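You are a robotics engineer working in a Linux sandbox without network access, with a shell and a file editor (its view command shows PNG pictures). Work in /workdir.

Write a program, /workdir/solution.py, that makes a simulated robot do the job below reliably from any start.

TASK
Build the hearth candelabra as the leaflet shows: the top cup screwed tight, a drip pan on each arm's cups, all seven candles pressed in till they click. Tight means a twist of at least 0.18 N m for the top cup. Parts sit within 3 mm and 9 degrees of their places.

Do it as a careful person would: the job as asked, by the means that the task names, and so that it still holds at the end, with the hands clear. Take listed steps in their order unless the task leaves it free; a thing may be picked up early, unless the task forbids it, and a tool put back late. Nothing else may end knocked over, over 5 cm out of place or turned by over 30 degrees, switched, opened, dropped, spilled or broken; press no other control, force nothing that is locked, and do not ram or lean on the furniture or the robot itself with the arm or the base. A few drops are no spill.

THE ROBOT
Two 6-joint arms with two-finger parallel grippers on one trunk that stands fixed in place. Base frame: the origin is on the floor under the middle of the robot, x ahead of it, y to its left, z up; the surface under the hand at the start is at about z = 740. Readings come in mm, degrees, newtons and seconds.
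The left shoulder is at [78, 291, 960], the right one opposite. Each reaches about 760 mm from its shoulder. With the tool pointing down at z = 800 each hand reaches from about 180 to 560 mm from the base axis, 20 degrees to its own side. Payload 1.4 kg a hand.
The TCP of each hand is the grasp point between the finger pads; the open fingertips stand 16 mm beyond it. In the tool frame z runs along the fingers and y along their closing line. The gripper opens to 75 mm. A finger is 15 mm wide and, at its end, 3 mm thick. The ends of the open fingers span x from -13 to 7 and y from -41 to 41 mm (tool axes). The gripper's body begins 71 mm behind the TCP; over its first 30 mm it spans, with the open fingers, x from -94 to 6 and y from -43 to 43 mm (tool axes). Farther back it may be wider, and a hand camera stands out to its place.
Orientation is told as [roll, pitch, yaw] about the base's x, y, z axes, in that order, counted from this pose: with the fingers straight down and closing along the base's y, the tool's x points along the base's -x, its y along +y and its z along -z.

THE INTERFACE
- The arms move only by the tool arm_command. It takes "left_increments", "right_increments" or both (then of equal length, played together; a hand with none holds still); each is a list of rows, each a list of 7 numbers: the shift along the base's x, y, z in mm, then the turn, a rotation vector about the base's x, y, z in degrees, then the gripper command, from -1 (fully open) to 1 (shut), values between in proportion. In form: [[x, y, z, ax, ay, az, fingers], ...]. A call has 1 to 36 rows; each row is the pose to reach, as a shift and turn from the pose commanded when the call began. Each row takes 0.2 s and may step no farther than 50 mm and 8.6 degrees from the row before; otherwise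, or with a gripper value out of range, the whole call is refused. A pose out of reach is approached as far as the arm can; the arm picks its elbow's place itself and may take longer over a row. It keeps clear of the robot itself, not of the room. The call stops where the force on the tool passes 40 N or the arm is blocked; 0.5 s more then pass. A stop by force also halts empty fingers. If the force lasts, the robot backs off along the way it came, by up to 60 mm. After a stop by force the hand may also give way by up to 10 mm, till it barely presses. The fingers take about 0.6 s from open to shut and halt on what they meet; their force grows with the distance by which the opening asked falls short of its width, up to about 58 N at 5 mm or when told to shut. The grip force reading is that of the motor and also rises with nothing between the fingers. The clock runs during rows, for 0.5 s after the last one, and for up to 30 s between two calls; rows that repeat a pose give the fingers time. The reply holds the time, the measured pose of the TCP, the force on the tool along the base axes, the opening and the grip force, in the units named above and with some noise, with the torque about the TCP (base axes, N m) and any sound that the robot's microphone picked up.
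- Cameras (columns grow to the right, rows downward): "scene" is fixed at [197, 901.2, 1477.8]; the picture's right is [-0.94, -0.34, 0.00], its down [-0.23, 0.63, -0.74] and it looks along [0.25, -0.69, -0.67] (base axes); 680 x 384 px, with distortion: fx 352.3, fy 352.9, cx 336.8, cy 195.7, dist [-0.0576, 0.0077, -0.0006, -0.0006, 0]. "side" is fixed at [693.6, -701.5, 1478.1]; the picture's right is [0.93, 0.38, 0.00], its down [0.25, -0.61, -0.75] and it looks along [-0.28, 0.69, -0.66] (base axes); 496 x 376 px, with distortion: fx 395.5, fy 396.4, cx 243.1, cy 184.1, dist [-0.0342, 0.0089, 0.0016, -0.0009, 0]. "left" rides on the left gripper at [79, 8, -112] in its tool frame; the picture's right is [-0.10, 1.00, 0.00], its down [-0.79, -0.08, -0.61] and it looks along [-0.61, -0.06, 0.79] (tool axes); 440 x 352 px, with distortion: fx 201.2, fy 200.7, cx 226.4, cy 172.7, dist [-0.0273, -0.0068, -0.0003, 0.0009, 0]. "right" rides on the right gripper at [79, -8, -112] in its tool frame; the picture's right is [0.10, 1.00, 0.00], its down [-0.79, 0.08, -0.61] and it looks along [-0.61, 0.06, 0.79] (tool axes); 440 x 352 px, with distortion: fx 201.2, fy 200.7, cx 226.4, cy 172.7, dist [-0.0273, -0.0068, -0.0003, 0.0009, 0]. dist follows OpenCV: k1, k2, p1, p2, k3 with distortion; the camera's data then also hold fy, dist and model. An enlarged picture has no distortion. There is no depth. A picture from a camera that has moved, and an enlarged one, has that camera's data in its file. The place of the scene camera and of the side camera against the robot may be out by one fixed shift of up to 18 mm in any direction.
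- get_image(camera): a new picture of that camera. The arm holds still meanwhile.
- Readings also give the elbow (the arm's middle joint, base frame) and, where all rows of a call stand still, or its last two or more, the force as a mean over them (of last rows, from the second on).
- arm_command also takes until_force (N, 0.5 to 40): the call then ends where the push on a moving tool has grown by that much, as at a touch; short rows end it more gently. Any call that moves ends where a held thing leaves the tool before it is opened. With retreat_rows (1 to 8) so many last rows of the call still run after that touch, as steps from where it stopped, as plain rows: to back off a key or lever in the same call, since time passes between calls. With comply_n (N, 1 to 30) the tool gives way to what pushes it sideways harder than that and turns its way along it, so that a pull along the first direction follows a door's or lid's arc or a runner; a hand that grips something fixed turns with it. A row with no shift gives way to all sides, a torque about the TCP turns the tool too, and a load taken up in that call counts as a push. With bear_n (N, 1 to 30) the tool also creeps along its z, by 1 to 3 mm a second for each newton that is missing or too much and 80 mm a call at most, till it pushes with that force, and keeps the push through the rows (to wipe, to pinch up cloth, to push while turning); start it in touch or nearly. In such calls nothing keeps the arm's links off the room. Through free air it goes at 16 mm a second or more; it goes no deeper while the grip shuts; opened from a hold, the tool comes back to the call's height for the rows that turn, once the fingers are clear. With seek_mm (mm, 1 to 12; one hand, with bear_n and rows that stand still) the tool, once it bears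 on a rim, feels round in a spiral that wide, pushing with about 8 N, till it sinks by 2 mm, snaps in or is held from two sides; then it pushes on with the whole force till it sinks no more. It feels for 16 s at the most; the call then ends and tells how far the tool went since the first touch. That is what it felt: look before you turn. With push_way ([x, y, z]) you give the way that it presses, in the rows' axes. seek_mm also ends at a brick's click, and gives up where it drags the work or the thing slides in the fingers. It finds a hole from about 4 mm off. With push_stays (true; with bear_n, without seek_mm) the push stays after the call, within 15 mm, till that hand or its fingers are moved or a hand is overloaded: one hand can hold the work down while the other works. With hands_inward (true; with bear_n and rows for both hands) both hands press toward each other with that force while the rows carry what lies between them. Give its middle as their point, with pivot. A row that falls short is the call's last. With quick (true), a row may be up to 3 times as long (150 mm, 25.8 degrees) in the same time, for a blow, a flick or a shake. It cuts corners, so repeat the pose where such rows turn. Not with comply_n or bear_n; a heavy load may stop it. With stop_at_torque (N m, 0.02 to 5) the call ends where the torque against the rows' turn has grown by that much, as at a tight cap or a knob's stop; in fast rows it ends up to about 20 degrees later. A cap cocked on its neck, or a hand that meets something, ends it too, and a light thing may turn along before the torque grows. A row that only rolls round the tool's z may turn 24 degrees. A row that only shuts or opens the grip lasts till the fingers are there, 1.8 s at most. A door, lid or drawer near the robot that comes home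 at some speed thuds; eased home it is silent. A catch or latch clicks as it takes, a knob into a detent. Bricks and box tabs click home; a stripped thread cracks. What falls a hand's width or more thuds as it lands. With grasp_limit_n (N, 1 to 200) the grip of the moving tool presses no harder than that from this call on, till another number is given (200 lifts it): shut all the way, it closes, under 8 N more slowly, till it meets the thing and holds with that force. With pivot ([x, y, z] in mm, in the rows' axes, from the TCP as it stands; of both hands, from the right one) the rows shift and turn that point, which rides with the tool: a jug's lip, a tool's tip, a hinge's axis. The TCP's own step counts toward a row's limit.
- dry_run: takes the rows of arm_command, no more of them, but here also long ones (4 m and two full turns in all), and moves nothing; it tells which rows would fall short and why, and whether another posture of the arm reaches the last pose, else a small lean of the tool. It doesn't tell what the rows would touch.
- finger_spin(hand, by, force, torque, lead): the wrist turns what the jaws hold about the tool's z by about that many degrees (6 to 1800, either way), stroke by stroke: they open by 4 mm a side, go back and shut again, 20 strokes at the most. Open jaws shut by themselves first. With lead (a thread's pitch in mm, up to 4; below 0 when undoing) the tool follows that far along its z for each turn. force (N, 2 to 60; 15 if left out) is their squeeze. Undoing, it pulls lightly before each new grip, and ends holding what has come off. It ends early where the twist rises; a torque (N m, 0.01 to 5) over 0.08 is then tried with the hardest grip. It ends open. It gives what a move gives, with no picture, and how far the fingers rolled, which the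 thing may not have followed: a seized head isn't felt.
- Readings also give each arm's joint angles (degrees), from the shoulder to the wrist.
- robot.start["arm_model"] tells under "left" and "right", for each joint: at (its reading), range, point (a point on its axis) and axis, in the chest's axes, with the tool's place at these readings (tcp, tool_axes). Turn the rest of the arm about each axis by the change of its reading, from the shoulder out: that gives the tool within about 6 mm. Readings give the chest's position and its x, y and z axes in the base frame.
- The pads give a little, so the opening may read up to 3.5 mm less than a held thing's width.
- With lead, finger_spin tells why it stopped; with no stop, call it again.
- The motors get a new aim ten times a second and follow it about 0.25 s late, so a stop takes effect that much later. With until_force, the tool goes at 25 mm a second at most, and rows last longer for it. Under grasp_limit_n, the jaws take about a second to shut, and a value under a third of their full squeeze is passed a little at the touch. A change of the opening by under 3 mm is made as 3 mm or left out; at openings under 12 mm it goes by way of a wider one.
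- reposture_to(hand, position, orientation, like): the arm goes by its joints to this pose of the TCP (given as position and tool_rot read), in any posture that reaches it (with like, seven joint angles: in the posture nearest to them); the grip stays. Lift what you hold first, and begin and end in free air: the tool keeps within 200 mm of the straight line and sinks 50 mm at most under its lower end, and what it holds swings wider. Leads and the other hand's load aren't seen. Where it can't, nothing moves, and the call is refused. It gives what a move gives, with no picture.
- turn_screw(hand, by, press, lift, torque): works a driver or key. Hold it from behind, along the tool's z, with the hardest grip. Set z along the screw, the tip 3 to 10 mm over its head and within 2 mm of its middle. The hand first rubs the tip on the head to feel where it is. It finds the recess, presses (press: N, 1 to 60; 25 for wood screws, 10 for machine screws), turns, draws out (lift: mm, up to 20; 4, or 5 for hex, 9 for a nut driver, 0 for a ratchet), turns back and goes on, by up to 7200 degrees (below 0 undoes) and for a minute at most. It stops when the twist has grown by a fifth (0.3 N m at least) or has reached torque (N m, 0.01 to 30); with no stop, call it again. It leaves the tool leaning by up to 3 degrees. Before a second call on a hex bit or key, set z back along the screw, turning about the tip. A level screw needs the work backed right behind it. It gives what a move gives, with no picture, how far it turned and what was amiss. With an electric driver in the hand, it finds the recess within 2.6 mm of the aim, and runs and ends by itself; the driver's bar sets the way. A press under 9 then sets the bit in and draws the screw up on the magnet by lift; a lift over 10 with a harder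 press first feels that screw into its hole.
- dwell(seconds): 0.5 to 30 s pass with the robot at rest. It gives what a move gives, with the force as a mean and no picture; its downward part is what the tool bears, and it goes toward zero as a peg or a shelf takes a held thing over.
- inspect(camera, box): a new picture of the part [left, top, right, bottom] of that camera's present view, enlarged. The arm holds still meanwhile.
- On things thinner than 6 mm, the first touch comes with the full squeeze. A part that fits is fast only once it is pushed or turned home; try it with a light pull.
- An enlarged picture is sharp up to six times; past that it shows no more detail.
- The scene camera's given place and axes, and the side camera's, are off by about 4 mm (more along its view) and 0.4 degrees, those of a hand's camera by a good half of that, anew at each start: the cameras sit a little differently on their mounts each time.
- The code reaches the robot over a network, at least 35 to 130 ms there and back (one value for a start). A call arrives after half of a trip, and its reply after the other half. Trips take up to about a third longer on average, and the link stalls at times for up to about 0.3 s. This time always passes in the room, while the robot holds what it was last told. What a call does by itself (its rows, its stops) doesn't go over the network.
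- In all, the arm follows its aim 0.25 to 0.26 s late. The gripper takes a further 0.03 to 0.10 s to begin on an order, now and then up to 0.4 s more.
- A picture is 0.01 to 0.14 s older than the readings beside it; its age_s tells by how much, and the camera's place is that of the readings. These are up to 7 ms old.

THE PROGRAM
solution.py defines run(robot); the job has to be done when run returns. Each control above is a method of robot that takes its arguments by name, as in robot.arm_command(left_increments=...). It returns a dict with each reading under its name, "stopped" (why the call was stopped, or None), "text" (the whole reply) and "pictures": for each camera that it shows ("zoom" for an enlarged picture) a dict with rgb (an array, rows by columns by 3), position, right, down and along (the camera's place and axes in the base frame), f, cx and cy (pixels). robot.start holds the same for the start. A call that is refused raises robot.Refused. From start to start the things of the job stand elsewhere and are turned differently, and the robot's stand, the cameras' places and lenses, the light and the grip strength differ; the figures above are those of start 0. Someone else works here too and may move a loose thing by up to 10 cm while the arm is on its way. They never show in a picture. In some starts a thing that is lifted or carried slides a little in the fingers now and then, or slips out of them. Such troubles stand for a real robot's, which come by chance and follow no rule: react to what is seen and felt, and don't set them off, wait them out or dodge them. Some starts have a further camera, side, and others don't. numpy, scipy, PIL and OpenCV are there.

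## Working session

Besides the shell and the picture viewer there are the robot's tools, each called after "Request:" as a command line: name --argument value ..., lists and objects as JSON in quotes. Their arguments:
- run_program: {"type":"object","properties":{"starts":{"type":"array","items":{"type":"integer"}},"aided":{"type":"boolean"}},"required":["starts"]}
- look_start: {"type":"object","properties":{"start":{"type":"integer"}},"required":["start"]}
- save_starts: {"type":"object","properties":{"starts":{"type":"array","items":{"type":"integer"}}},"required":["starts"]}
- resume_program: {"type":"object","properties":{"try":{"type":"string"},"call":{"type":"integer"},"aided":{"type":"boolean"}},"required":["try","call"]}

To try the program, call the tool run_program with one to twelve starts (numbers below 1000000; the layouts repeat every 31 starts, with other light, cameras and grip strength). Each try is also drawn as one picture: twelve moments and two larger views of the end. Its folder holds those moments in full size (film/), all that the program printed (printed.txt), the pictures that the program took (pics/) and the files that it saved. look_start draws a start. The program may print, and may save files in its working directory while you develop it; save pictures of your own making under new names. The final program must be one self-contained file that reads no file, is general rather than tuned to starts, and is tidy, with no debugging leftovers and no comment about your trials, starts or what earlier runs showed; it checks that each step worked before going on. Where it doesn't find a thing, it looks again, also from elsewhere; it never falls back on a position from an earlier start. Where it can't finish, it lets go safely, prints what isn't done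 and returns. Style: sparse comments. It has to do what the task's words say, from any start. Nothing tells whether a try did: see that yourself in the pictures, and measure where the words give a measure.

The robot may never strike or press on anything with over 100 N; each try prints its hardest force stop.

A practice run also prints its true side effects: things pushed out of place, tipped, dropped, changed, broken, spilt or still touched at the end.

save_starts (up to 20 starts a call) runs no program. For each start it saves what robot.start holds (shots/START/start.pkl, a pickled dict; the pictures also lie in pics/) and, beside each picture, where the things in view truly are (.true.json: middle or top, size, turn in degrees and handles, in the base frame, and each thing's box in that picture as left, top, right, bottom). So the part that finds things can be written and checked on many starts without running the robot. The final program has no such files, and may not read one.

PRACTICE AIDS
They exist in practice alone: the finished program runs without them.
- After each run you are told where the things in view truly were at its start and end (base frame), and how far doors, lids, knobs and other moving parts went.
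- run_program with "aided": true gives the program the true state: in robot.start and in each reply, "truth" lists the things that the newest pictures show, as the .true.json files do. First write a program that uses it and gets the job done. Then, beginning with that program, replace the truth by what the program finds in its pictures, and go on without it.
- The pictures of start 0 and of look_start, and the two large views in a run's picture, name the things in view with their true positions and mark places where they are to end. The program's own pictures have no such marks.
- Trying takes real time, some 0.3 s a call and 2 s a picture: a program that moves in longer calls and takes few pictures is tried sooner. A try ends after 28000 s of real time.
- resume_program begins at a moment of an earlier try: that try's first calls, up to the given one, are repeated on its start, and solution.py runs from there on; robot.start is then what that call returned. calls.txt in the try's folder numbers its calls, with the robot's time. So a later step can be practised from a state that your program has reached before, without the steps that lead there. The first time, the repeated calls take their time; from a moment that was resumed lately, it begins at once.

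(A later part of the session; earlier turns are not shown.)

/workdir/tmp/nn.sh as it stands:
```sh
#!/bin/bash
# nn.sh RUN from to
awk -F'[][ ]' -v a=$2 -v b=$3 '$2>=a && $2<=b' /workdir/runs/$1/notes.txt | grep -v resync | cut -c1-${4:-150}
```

```bash
cd /workdir && for n in 38 72 23; do grep -B5 -A4 "no free way" /tmp/fake/notes$n.txt | grep -v resync | cut -c1-130; echo; done | head -50
```

```text
[215 0s]   stage 14.00 [-135.   -0.   14.]
[217 0s]     fingers l 68.00 w 68.00
[218 0s]     slide l [270. -35. 876.] err [-0.  0. -0. -0.  0. -0.] F [0. 1. 0.]
[218 0s]   seated drip pan on the long arm [ 0. -0.  0.] 1.00
[218 0s] FIT drip pan on the long arm [480.66 -42.62 745.  ] left -0.61 0.03
[218 0s] TROUBLE there is no free way
[218 0s] FIT drip pan on the long arm [ 411.04 -164.67  745.  ] left -0.92 0.69
[220 0s]     travel l [ 409. -162.  800.] err [ 0. -0. -0. -0. -0. -0.] F [0. 1. 0.]
[221 0s]     slide l [ 409. -162.  792.] err [-0. -0. -0.  0. -0. -0.] F [0. 1. 0.]

[155 0s]   stage 146.00 [  0.  -0. 146.]
[157 0s]     fingers l 28.00 w 28.00
[158 0s]     slide l [393.  78. 951.] err [ 0.  0. -0.  0.  0.  0.] F [-0.  0. -0.]
[158 0s]   seated short arm [0. 0. 0.] 1.00
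[158 0s] MOVE top cup [249.2  176.52 755.7 ] to [420.5 300.  755.7] left -4.43 4.00
[158 0s] TROUBLE there is no free way
[158 0s] MOVE top cup [249.2  176.52 755.7 ] to [420.5 300.  755.7] left -4.78 4.00
[158 0s] TROUBLE there is no free way
[158 0s] MOVE top cup [249.2  176.52 755.7 ] to [420.5 300.  755.7] left -4.99 4.00
[161 0s]     travel l [251. 180. 801.] err [-0.  0.  0.  0.  0.  0.] F [-0.  0. -0.]
[162 0s]     slide l [251. 180. 793.] err [ 0. -0. -0.  0.  0.  0.] F [-0.  0. -0.]

[183 0s]   twist 3.00 1 -3.00
[185 0s]     fingers l 54 w 54.00
[186 0s]     slide l [335.  40. 968.] err [-0.  0.  0. -0. -0. -0.] F [ 0.  1. -0.]
[186 0s]   seated top cup [ 0. -0.  0.] 1.00
[186 0s] FIT drip pan on the long arm [470. -18. 745.] left -0.33 0.00
[186 0s] TROUBLE there is no free way
[186 0s] FIT drip pan on the long arm [470. -18. 745.] left -0.66 0.25
[188 0s]     travel l [470. -16. 800.] err [ 0. -0.  0. -0. -0. -0.] F [ 0.  1. -0.]
[189 0s]     slide l [470. -16. 792.] err [ 0. -0. -0. -0. -0. -0.] F [ 0.  1. -0.]
```

Request:
run_program --starts '[105,136]' --aided true

```text
start 105: the program ran to its end; ended at 1915 s after 902 calls; force stops 0; side effects: none; picture: runs/031_start105/film.png
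truly, at the start (base frame, mm): candelabra foot middle [505.0, 199.0, 827.0], turned -134.0 degrees; brass sleeve middle [325.0, 232.0, 754.0], turned 88.0 degrees; long iron arm middle [526.0, 497.0, 760.0], turned 2.0 degrees; brass sleeve middle [333.0, 71.0, 754.0], turned 5.0 degrees; medium iron arm middle [406.0, 358.0, 760.0], turned 3.0 degrees; brass sleeve middle [329.0, 120.0, 754.0], turned -30.0 degrees; short iron arm middle [395.0, 664.0, 760.0], turned -13.0 degrees; drip pan middle [575.0, 29.0, 745.0], turned -37.0 degrees; drip pan middle [352.0, -115.0, 745.0], turned 51.0 degrees; drip pan middle [330.0, -319.0, 745.0], turned 176.0 degrees; drip pan middle [728.0, -125.0, 745.0], turned -71.0 degrees; drip pan middle [572.0, -310.0, 745.0], turned 70.0 degrees; drip pan middle [434.0, -302.0, 745.0], turned 22.0 degrees; top cup middle [602.0, 386.0, 756.0], turned -165.0 degrees; dinner candle middle [487.0, -72.0, 794.0], turned -72.0 degrees; dinner candle middle [503.0, -121.0, 794.0], turned -72.0 degrees
truly, at the end (base frame, mm): candelabra foot middle [318.0, 83.0, 827.0], turned -120.0 degrees; brass sleeve middle [318.0, 83.0, 790.0], turned 155.0 degrees; long iron arm middle [318.0, 83.0, 824.0], turned -121.0 degrees; brass sleeve middle [318.0, 83.0, 874.0], turned -20.0 degrees; medium iron arm middle [318.0, 83.0, 866.0], turned -61.0 degrees; brass sleeve middle [319.0, 83.0, 832.0], turned 33.0 degrees; short iron arm middle [318.0, 83.0, 908.0], turned -1.0 degrees; drip pan middle [394.0, 82.0, 909.0], turned -41.0 degrees; drip pan middle [388.0, 199.0, 825.0], turned -178.0 degrees; drip pan middle [249.0, -34.0, 825.0], turned -174.0 degrees; drip pan middle [243.0, 84.0, 909.0], turned -27.0 degrees; drip pan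 middle [267.0, 175.0, 867.0], turned 130.0 degrees; drip pan middle [370.0, -8.0, 867.0], turned -26.0 degrees; top cup middle [318.0, 83.0, 922.0], turned -22.0 degrees; dinner candle middle [388.0, 199.0, 870.0], turned -50.0 degrees; dinner candle middle [249.0, -33.0, 870.0], turned -144.0 degrees
The candelabra is built.
calls 902 real 2266 cpu 87

start 136: the program ran to its end; ended at 1861 s after 899 calls; force stops 0; side effects: none; picture: runs/031_start136/film.png
truly, at the start (base frame, mm): candelabra foot middle [505.0, 199.0, 827.0], turned -134.0 degrees; brass sleeve middle [325.0, 232.0, 754.0], turned 88.0 degrees; long iron arm middle [526.0, 497.0, 760.0], turned 2.0 degrees; brass sleeve middle [333.0, 71.0, 754.0], turned 5.0 degrees; medium iron arm middle [406.0, 358.0, 760.0], turned 3.0 degrees; brass sleeve middle [329.0, 120.0, 754.0], turned -30.0 degrees; short iron arm middle [395.0, 664.0, 760.0], turned -13.0 degrees; drip pan middle [575.0, 29.0, 745.0], turned -37.0 degrees; drip pan middle [352.0, -115.0, 745.0], turned 51.0 degrees; drip pan middle [330.0, -319.0, 745.0], turned 176.0 degrees; drip pan middle [728.0, -125.0, 745.0], turned -71.0 degrees; drip pan middle [572.0, -310.0, 745.0], turned 70.0 degrees; drip pan middle [434.0, -302.0, 745.0], turned 22.0 degrees; top cup middle [602.0, 386.0, 756.0], turned -165.0 degrees; dinner candle middle [487.0, -72.0, 794.0], turned -72.0 degrees; dinner candle middle [503.0, -121.0, 794.0], turned -72.0 degrees
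truly, at the end (base frame, mm): candelabra foot middle [334.0, 46.0, 827.0], turned -135.0 degrees; brass sleeve middle [334.0, 46.0, 790.0], turned 143.0 degrees; long iron arm middle [334.0, 46.0, 824.0], turned -137.0 degrees; brass sleeve middle [334.0, 46.0, 874.0], turned 84.0 degrees; medium iron arm middle [334.0, 46.0, 866.0], turned -76.0 degrees; brass sleeve middle [333.0, 46.0, 832.0], turned 40.0 degrees; short iron arm middle [334.0, 46.0, 908.0], turned -16.0 degrees; drip pan middle [433.0, 138.0, 825.0], turned 16.0 degrees; drip pan middle [235.0, -47.0, 825.0], turned 10.0 degrees; drip pan middle [359.0, -56.0, 867.0], turned 148.0 degrees; drip pan middle [407.0, 26.0, 909.0], turned -55.0 degrees; drip pan middle [309.0, 148.0, 867.0], turned 128.0 degrees; drip pan middle [261.0, 66.0, 909.0], turned 77.0 degrees; top cup middle [334.0, 46.0, 922.0], turned 24.0 degrees; dinner candle middle [432.0, 139.0, 870.0], turned -29.0 degrees; dinner candle middle [236.0, -47.0, 870.0], turned -137.0 degrees
The candelabra is built.
calls 899 real 2271 cpu 86
```

```bash
cd /workdir
for s in 105 136; do grep -h "TROUBLE" runs/031_start$s/notes.txt | cut -c1-120; grep -A14 DRAG runs/031_start$s/notes.txt | grep -v resync | cut -c1-150 | head -16; echo; done
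```

```text
[67 72s] DRAG [ 729.27 -130.58  744.99] [ 719.45 -192.18  755.08] right -4.92 [-0.25  0.62  0.74  0.97  0.16  0.19 -0.    0.77 -0.64]
[69 84s]     travel r [ 720. -133.  790.] err [ 1.8  2.7 10.8 -0.7 -0.9  0.6] F [0. 1. 0.]
[70 84s]   fit drip pan sup 0.77 n 750 d [ 7.   1.5  5.1  0.3 -0.6  0. ] sd [ 4.5  5.1  3.5  0.6  0.5 15.9]
[71 86s]     slide r [ 723. -133.  775.] err [ 2.3  3.5  8.1  0.  -1.1  0.5] F [ 2.  1. -0.]
[73 94s]     settle r [ 723. -133.  775.] err [-0.6 -0.5  0.4 -0.1  0.1 -0.1] F [-4. -1.  1.]
[74 97s]     slide r [ 723. -133.  750.] err [ 4.9  0.2 12.8  0.2 -1.3 -0.1] F [-3. -1.  1.]
[76 103s]     slide r [ 725. -183.  798.] err [ -3.    1.9 -13.5  -0.    1.2   0.2] F [ 2. -0. -1.]
[77 103s]   fit drip pan sup 0.80 n 547 d [ 3.6 -0.8  2.6  0.  -0.4 -0. ] sd [11.6 12.2  2.7  0.3  0.4  5. ]
[77 103s] MOVE sleeve [333.58  68.39 754.01] to [ 380. -220.  740.] right -0.24 0.00
[80 114s]     travel r [334.  68. 802.] err [ 2.2  3.6  6.9  1.  -0.9 -0.7] F [-1. -2.  0.]
[81 114s]   fit sleeve sup 0.73 n 390 d [-1.1  0.3  2.   0.3  0.3  0. ] sd [ 3.7  3.5  2.6  0.5  0.5 19.7]
[82 116s]     slide r [333.  68. 794.] err [ 1.   1.3  3.8  0.5 -0.3 -0.5] F [-0.  0. -0.]
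[83 120s]     settle r [333.  68. 794.] err [ 0.6  1.1  1.1  0.3 -0.3 -0.1] F [0. 0. 0.]
--
[146 274s] DRAG [ 731.46 -177.51  744.99] [ 602.18 -388.96  757.07] right -3.30 [ 0.32 -0.75  0.58 -0.87  0.02  0.5  -0.38 -0.66 -0.64]
[148 283s]     travel l [250. 520. 990.] err [-0.8 -1.5 -0.4 -0.2 -0.1  0.2] F [-1.  0. -0.]

[326 674s] TROUBLE the short arm isn't where it was
[67 72s] DRAG [ 730.81 -128.64  745.  ] [ 720.98 -190.27  755.08] right -5.20 [-0.25  0.62  0.74  0.97  0.16  0.19 -0.    0.77 -0.64]
[69 83s]     travel r [ 721. -131.  790.] err [ 1.3  1.8 12.3 -0.6 -0.9  0.5] F [1. 1. 0.]
[70 83s]   fit drip pan sup 0.76 n 751 d [ 5.3 -0.5  4.7  0.4 -0.5  0. ] sd [ 4.4  5.1  3.5  0.5  0.5 19.8]
[71 85s]     slide r [ 723. -132.  775.] err [ 3.1  1.4 11.5 -0.2 -1.5  0.3] F [-1.  1.  1.]
[73 93s]     settle r [ 723. -132.  775.] err [-1.4 -0.3 -3.2 -0.2  0.4 -0. ] F [-0. -1. -1.]
[74 96s]     slide r [ 723. -132.  750.] err [ 3.3  0.8  8.2  0.1 -0.6  0.1] F [ 4. -0. -0.]
[76 102s]     slide r [ 725. -185.  797.] err [ -3.9   1.2 -14.    0.    1.4   0.2] F [-0.  1. -0.]
[77 102s]   fit drip pan sup 0.77 n 543 d [ 1.5 -2.5  2.   0.1 -0.3  0. ] sd [11.6 12.2  2.8  0.4  0.4  5. ]
[77 102s] MOVE sleeve [334.21  69.22 754.  ] to [ 380. -220.  740.] right -0.24 0.00
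[80 113s]     travel r [334.  69. 802.] err [ 2.1  3.6  7.2  0.9 -1.  -0.8] F [-3. -4. -0.]
[81 113s]   fit sleeve sup 0.74 n 389 d [-1.1 -0.1  1.4  0.4  0.2  0. ] sd [ 3.7  3.4  2.6  0.5  0.5 19.6]
[82 115s]     slide r [334.  69. 794.] err [ 0.2  0.8  2.9  0.3 -0.3 -0.5] F [-0. -1.  0.]
[83 118s]     slide r [334.  69. 762.] err [ 0.9  1.5  3.5  0.6 -0.4 -0.4] F [-2. -2. -0.]
--
[160 289s] DRAG [ 732.11 -181.8   745.  ] [ 602.8  -393.18  757.07] right -3.06 [ 0.31 -0.75  0.59 -0.87  0.03  0.49 -0.38 -0.66 -0.64]
[162 298s]     travel l [250. 520. 990.] err [ 1.3 -0.3 -0.4  0.  -0.2 -0. ] F [ 0. -0. -1.]
```

View /workdir/runs/031_start105/film.png

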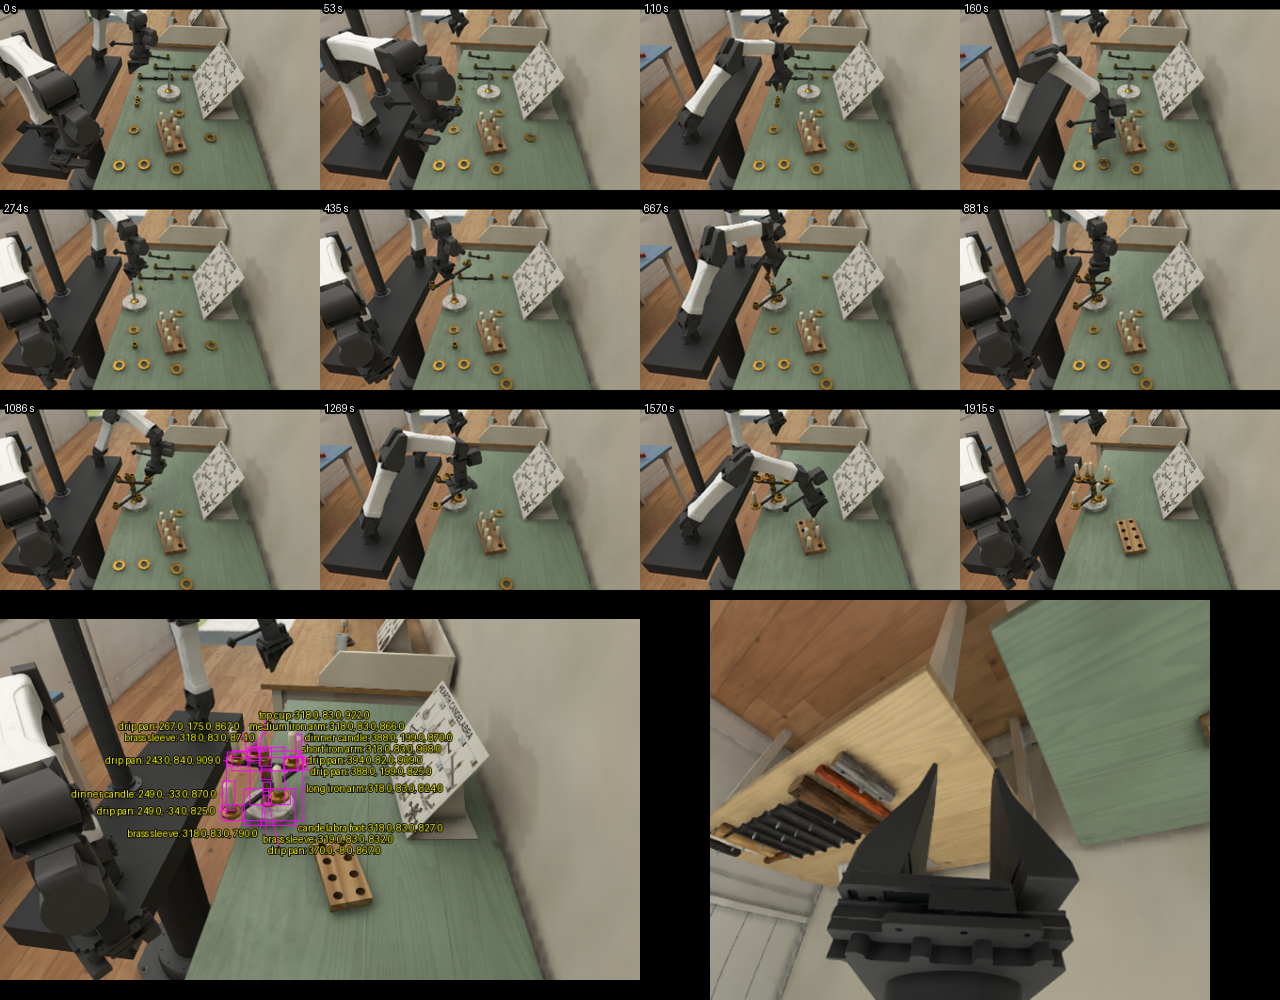

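```bash
cd /workdir && wc -l src/*.py exp/dev_base.py && cat build.sh && ls runs | tail -8
```

```text
   145 src/a_geom.py
   116 src/b_shapes.py
   218 src/c_vision.py
   151 src/d_parts.py
   107 src/e_belief.py
   202 src/f_hand.py
    94 src/g_space.py
   239 src/h_bench.py
   193 src/i_scan.py
   102 src/j_handle.py
   272 src/k_stage.py
   366 src/l_build.py
   106 exp/dev_base.py
  2311 total
#!/bin/bash
# usage: build.sh files...
cd /workdir; python3 - "$@" <<'P'
import sys
open('solution.py','w').write('\n\n'.join(open(f).read().strip('\n')+'\n' for f in sys.argv[1:]))
P
python3 -m py_compile solution.py
029_start84
029_start85
029_start86
029_start87
029_start91
029_start92
031_start105
031_start136
```

```bash
cd /workdir && cat src/l_build.py
```

```text
# ---------------------------------------------------------------- putting parts together

THREAD_START, PITCH, CUP_GRIP, STROKE = 169.5, 1.25, 37.0, 113.0
TIGHT_READING = 0.48
# Shifts and turns with which a ring is tried where it catches on the rod's shoulder.
NUDGES = np.array([(0, 0, 0, 0, 0, 0), (2.5, 0, 0, 0, 2, 3), (-1.2, 2.2, 0, 0, -2, -3), (-1.2, -2.2, 0, 0, 0, 0)], float)


def target_of(bench, seat):
    """A ring may drop the last bit down the rod; the top cup is set on the start of its thread."""
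    holder = bench.of(seat.holder)[0]
    if seat.kind is CUP:
        return Target(holder, pose((0, 0, THREAD_START)) @ CUP.spins, ROD_TOP + 14)
    drops = vec(0, *(drop for drop in (15, 30, 45) if seat.holder is FOOT and seat.z + drop < 140))
    return Target(holder, raised(place_of(seat), drops)[:, None] @ seat.kind.spins, seat.mouth + 14, drops[:, None] / 15,
                  push=22.0 * (seat.kind is CANDLE))


def marker_of(bench, holder):
    """The long arm shows where the foot is, once it sits on the rod."""
    return next((t for t in bench.of(ARMS[0]) if t.home), holder.root)


def look_at_seat(bench, hand, seat, widely=False):
    holder = bench.of(seat.holder)[0]
    around = None if seat.holder is FOOT else vec(seat.x, 0, seat.mouth)
    return (bench.measure(hand, holder, unsettled(holder) if widely else None, around)
            or seat.kind in ARMS[1:] and bench.measure(hand, marker_of(bench, holder)))


def aim(bench, hand, seat, hover):
    """Brings the held thing to a pose over its holder, by looking at both; False if one of them has moved too far."""
    thing, holder, held = hand.held, bench.of(seat.holder)[0], hand.held.T
    bench.belief.doubt(holder, vec(0.3, 0.3, 0.15, 0.15, 0.15, 0.8), 1.0)
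    if seat.kind in ARMS:
        # An arm right over the rod hides it.
        hand.slide(shifted(hand.pose, 30 * hand.pose[:3, 1] + 5 * UP))
    for attempt in range(7):
        if not look_at_held(bench, hand):
            raise Trouble(f"the {seat.name} isn't seen in the fingers")
        if np.linalg.norm(twist_to(held, np.zeros(3), thing.T)[3:]) > 5:
            return False
        if not look_at_seat(bench, hand, seat, attempt == 0) and (attempt == 0 or seat.kind not in ARMS):
            find_foot(bench, hand)
            return False
        error = twist_to(holder.pose @ hover, np.zeros(3), thing.pose)
        say("  aim", error, np.sqrt(bench.belief.spread(against(thing, holder, thing.pose[:3, 3])).diagonal()))
        if np.linalg.norm(error[:2]) < seat.tolerance * (1 + attempt / 8) and np.linalg.norm(error[3:]) < 1.5 and attempt:
            break
        if np.linalg.norm(error[:2]) > 10:
            hand.slide(holder.pose @ raised(hover, 8) @ inv(thing.T))
        hand.settle(holder.pose @ hover @ inv(thing.T), seat.tolerance, 1 + (attempt > 1))
    return True


def find_foot(bench, hand):
    """Looks widely for the foot, or for the long arm on it; a bare foot that has been moved is to be placed anew."""
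    foot = bench.of(FOOT)[0]
    before, marker, bare = foot.pose, marker_of(bench, foot), not any(t.seat for t in bench.things)
    hand.slide(raised(hand.pose, 50))
    if not bench.measure(hand, marker, {foot: MOVED}) and not look_round(bench, marker, {foot: MOVED}):
        if bare:
            bench.forget(foot)
        raise Trouble("the foot isn't where it was")
    if bare and apart(foot.pose, before) > 15:
        foot.home = False
        raise Trouble("the foot has moved")


def descend(bench, hand, seat, place):
    """Slides the held thing down to its place, in stages; False if it meets something on the way."""
    thing, holder = hand.held, bench.of(seat.holder)[0]

    def local():
        return inv(holder.pose) @ thing.pose

    def lower(z, step, nudge=np.zeros(6), centre=False):
        z = max(z, place[2, 3] - (5 if seat.kind is CUP else 2))
        T = holder.pose @ at_height(place, z) @ pose(nudge[:3], turn(nudge[3:])) @ inv(thing.T)
        hand.slide(T, step)
        if seat.kind is PAN and z > place[2, 3] and local()[2, 3] > z + 7:
            # A pan that is pressed hard on the cup's rim swings in the fingers.
            hand.settle(raised(T, local()[2, 3] - z - 3), 2, 1, 1.0)
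            hand.slide(T, step)
        elif local()[2, 3] > max(z + 5, place[2, 3] + 3) or centre and np.linalg.norm(local()[:2, 3]) > 1.2:
            hand.settle(T, 2, 1)
        say("  stage", z, local()[:3, 3])
        return local()[2, 3] < z + 7

    if seat.kind is SLEEVE or seat.kind in ARMS:
        for nudge in NUDGES:
            if not lower(ROD_TOP - 10, 1.5, nudge, not nudge.any()):
                return False
            if lower(ROD_TOP - 31, 3.5, nudge):
                # A ring that sticks further down is let go there.
                all(lower(z, 3.5, nudge) for z in np.arange(ROD_TOP - 61, place[2, 3] - 30, -30))
                return True
        return False
    if not lower(seat.mouth - 10, 1.5) or seat.kind is not CUP and not lower(0, 3.5):
        return False
    if seat.kind is CUP:
        bench.belief.doubt(hand.play, 2 * PLAY, 1.0)
        look_at_seat(bench, hand, seat)
        say("  cup", local()[2, 3])
    return local()[2, 3] < place[2, 3] + (2.3 if seat.kind is CUP else 5)


def insert(bench, hand, seat):
    target, thing = target_of(bench, seat), hand.held
    for _ in range(4):
        place = carry(bench, hand, target)
        hover = at_height(place, seat.mouth + (9 if seat.kind is PAN else 6))
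        if aim(bench, hand, seat, hover) and descend(bench, hand, seat, place):
            return place
        hand.slide(raised(hand.pose, max(target.hover + 6 - (inv(target.frame) @ thing.pose)[2, 3], 0)), 4)
        look_at_held(bench, hand)
    raise Trouble(f"the {seat.name} doesn't go on")


def press(hand, T):
    """Pushes the held candle down at a tool pose, harder and harder, till it clicks."""
    q = hand.joints(T)
    for force in range(6, 29, 2):
        if "snap" in hand.heard:
            break
        hand.send([q + k * SHAKE for k in swings(0.6, 0.4, 2)] + [q] * 2, push=force)
        say("  push", force, hand.reply[hand.side + "_contact_force"], twist_to(T, np.zeros(3), hand.pose))
    hand.send([q] * 2)


def roll_to(hand, foot, z, angle, step, **options):
    """Rolls the upright tool round the rod to an angle, counted from the arm's plane; False where the torque stops it."""
    out = bearing(foot.pose[:3, 3] - shoulder(hand.side))
    now = wrap(bearing(-hand.pose[:3, 0]) - out)
    angles = np.linspace(now, angle, int(abs(angle - now) / step) + 2)[1:]
    return hand.follow(hand.joints(tool_pose(apply(foot.pose, (0, 0, z)), out + angles, 0)), **options)


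def stroke(hand, foot, z, start, **options):
    """Grips the cup lightly at one angle and turns it to the opposite one; False where the torque stops that."""
    roll_to(hand, foot, z, start, 14)
    hand.fingers(0, grasp_limit_n=20)
    free = hand.width > 20 and roll_to(hand, foot, z - np.sign(start), -start, 12, **options)
    say("  stroke", free, z, hand.width, hand.reply[hand.side + "_wrist_torque"], hand.reply[hand.side + "_contact_force"])
    hand.fingers(54)
    return free


def tighten(hand, foot, z):
    """Turns the cup on by small steps with the hardest grip; False if it still turns freely."""
    roll_to(hand, foot, z, 40, 14)
    hand.resync()
    hand.reach(pose(apply(foot.pose, (0, 0, z)), hand.pose[:3, :3]), 1.5)
    hand.fingers(0, grasp_limit_n=200)
    T, twist = hand.pose, 0.0
    for angle in np.arange(3, 46, 1.5):
        hand.send([hand.joints(pose(T[:3, 3], about("z", -angle) @ T[:3, :3]))] * 2)
        twist = hand.reply[hand.side + "_wrist_torque"][2]
        say("  twist", angle, twist, twist_to(T, np.zeros(3), hand.pose)[5])
        if twist > TIGHT_READING:
            break
    hand.send([hand.q] * 2)
    hand.fingers(54)
    return twist > TIGHT_READING


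def screw_on(bench, cup):
    """Runs the cup down its thread, stroke by stroke with a light grip, and tightens it."""
    foot = cup.parent
    hand = bench.hands[spans(foot.middle).argmin()]

    def grip_height():
        bench.belief.doubt(cup, SEATED * [0.3, 0.3, 4, 0.3, 0.3, 0], 1.0)
        if not (look_at_seat(bench, hand, cup.seat) and bench.measure(hand, cup, {cup: PERCHED})):
            hand.slide(raised(hand.pose, 20))
            confirm(bench, hand, cup)
        say("  cup height", cup.T[:3, 3], cup.T[2, 2])
        return cup.T[2, 3] + CUP_GRIP

    bench.park(bench.other(hand))
    hand.opening = 54.0
    over = tool_pose(apply(cup.pose, (0, 0, CUP_GRIP)), bearing(foot.middle - shoulder(hand.side)) + 105, 0)
    bench.travel(hand, raised(over, 30))
    z = grip_height()
    hand.reach(pose(apply(foot.pose, (0, 0, z)), over[:3, :3]), 1.5)
    z = grip_height()
    for _ in range(20):
        free = stroke(hand, foot, z, STROKE, stop_at_torque=0.12)
        z = max(z - PITCH * 2 * STROKE / 360, cup.seat.z + CUP_GRIP) if free else grip_height()
        if not free and z > cup.seat.z + CUP_GRIP + 3:
            stroke(hand, foot, z, -STROKE)
        elif not free and tighten(hand, foot, z):
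            bench.attach(cup, foot.pose @ place_of(cup.seat), foot, SEATED * [1, 1, 6, 1, 1, 1])
            hand.slide(raised(hand.pose, 30))
            cup.home = confirm(bench, hand, cup)
            break
    if not cup.home:
        raise Trouble("the top cup doesn't get tight")


def confirm(bench, hand, thing):
    """Looks whether a part that was let go sits in its place."""
    seat = thing.seat
    if not bench.measure(hand, thing, {thing: PERCHED}) and not look_round(bench, thing, {thing: PERCHED}):
        bench.forget(thing)
        raise Trouble(f"the {seat.name} isn't on the candelabra")
    off = thing.T[:3, 3] - place_of(seat)[:3, 3]
    say("  seated", seat.name, off, thing.T[2, 2])
    return np.linalg.norm(off) < 3 and thing.T[2, 2] > math.cos(math.radians(7))


def release(bench, hand, seat, place):
    """Lets the held part go at its seat and lifts the hand off it. A candle has to have clicked; the cup is still loose."""
    thing, holder = hand.held, bench.of(seat.holder)[0]
    thing.seat, thing.home = seat, seat.kind is CANDLE and "snap" in hand.heard
    rise = seat.mouth + 14 - (inv(holder.pose) @ thing.pose)[2, 3]
    let_go(bench, hand, holder.pose @ at_height(place, THREAD_START if seat.kind is CUP else seat.z), holder, SEATED)
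    hand.slide(raised(hand.pose, max(rise, hover_over(thing, hand.pose))))
    if thing.home:
        bench.measure(hand, thing)
    elif confirm(bench, hand, thing) and seat.kind not in (CUP, CANDLE):
        thing.home = True
    elif seat.kind is not CUP:
        raise Trouble(f"the {seat.name} isn't home")


def choose(bench, seat):
    """The part that is best brought to a seat and the plan for it; where none can be, something is shifted first."""
    target, ghosts = target_of(bench, seat), ghosts_at(bench.of(FOOT)[0].pose)

    def is_handy(thing):
        plan = bench.plan(thing, target)
        return plan is not None and plan.merit > (-1.5 - len(thing.tries) if seat.kind is CUP else -np.inf)

    for _ in range(8):
        parts = [t for t in bench.of(seat.kind) if t.seat is None]
        plans = [(bench.plan(t, target), t) for t in parts]
        best = max(((plan, t) for plan, t in plans if plan), key=lambda item: item[0].merit, default=None)
        if best and is_handy(best[1]):
            return best
        stops = ((t, next_stop(bench, t, functools.partial(is_handy, t), ghosts)) for t in parts)
        thing, stop = next(((t, stop) for t, stop in stops if stop), (None, None))
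        if stop:
            move(bench, thing, stop)
        elif best:
            return best
        elif not any(t.kind is PAN and drag(bench, t, ghosts) or clear_way(bench, t, ghosts) for t in parts):
            break
    for thing in parts + loose_parts(bench):
        bench.forget(thing)
    raise Trouble(f"no {seat.kind.name} can be brought to its place")


def nearest_place(target, thing):
    return min(target.places, key=lambda T: np.linalg.norm(twist_to(target.frame @ T, np.zeros(3), thing.pose)))


def fit_part(bench, seat):
    """Brings a part to its seat, or takes hold of the one that is there but isn't home, and puts it home."""
    target = target_of(bench, seat)
    thing = next((t for t in bench.things if t.seat is seat), None)
    if thing is None:
        plan, thing = choose(bench, seat)
        say("FIT", seat.name, thing.middle, plan.hand.side, plan.merit, plan.grasp.cost)
        pick(bench, thing, plan)
        place = insert(bench, plan.hand, seat)
    elif seat.kind is CUP:
        return screw_on(bench, thing)
    else:
        plan = bench.plan(thing, target)
        say("REFIT", seat.name, thing.T[:3, 3])
        if plan is None:
            raise Trouble(f"the {seat.name} isn't home and can't be reached")
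        grip(bench, thing, plan)
        place = nearest_place(target, thing)
        plan.hand.settle(target.frame @ place @ inv(thing.T), 2, 1)
    if seat.kind is CANDLE:
        press(plan.hand, target.frame @ place @ inv(thing.T))
    release(bench, plan.hand, seat, place)


# ---------------------------------------------------------------- the job

def undone(bench):
    return [seat for seat in SEATS if not any(t.seat is seat and t.home for t in bench.things)]


def put_aside(bench, hand):
    thing = hand.held
    thing.seat = None
    look_at_held(bench, hand)
    ghosts = [g for foot in bench.of(FOOT) if foot.home for g in ghosts_at(foot.pose)]
    stops = (stop for tilt in thing.kind.tilts for _, stop in stops_for(bench, thing, ghosts, tilt))
    for stop in itertools.chain(stops, [] if thing.origin is None else [table_target(thing.kind, thing.origin)]):
        if bench.puts(hand, stop, inv(thing.T), hand.held_width, bench.space()).max() > -np.inf:
            return set_down(bench, hand, stop)
    raise Trouble(f"there is no place for the {thing.kind.name}")


def free_hand(bench, hand):
    """Gets a hand empty and away from the things; a part that is in its seat, or may have fallen into it, is left there."""
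    thing, seat = hand.held, [*undone(bench), SEATS[-1]][0]
    if thing and thing.kind is seat.kind and bench.of(FOOT):
        target = target_of(bench, seat)
        place, local = nearest_place(target, thing), inv(target.frame) @ thing.pose
        if np.linalg.norm((local - place)[:2, 3]) < 8 and (hand.dropped or local[2, 3] < seat.mouth - 3):
            return release(bench, hand, seat, place)
    if hand.dropped:
        bench.forget(thing)
        hand.held = None
    if bench.space().clearance(hand.spheres(hand.q, hand.width)) < 15 or hand.held:
        if not hand.held:
            hand.fingers(max(hand.opening, hand.held_width + FINGER_ROOM))
        hand.slide(raised(hand.pose, 40))
    if hand.held:
        put_aside(bench, hand)


def next_step(bench, failures):
    if bench.missing() and (failures or bench.table_edges is None):
        hands = sorted(bench.hands, key=lambda hand: -hand.reply["t"])
        if bench.table_edges is not None:
            if bench.is_free(hands[0], hands[0].pose, 10):
                hands[0].fingers(75)
            scan(bench, hands[0])
        survey(bench, hands)
    if FOOT in bench.missing() or RACK in bench.missing():
        raise Trouble("the foot or the rack isn't found")
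    foot = bench.of(FOOT)[0]
    if not foot.home:
        return place_foot(bench)
    if 0 < failures < 4:
        make_room(bench, ghosts_at(foot.pose))
    fit_part(bench, undone(bench)[0])


def run(robot):
    bench = Bench(robot)
    for hand in bench.hands:
        bench.calibrate(hand)
    work(bench)


def work(bench):
    failures, trouble, robot = 0, None, bench.hands[0].robot
    for _ in range(80):
        if not undone(bench) or failures == 8:
            break
        try:
            for hand in bench.hands if failures else ():
                free_hand(bench, hand)
            if undone(bench):
                next_step(bench, failures)
            failures = 0
            snap(bench)
        except (Trouble, robot.Refused) as error:
            failures, trouble = failures + 1, error
            say("TROUBLE", error)
            bench.loosen()
    for tidy, hand in itertools.product([free_hand, Bench.park] if failures else [Bench.park], bench.hands):
        with contextlib.suppress(Trouble, robot.Refused):
            tidy(bench, hand)
    if undone(bench):
        print(f"Stopped: {trouble}. Not done: {', '.join(seat.name for seat in undone(bench))}.")
    else:
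        print("The candelabra is built.")
```

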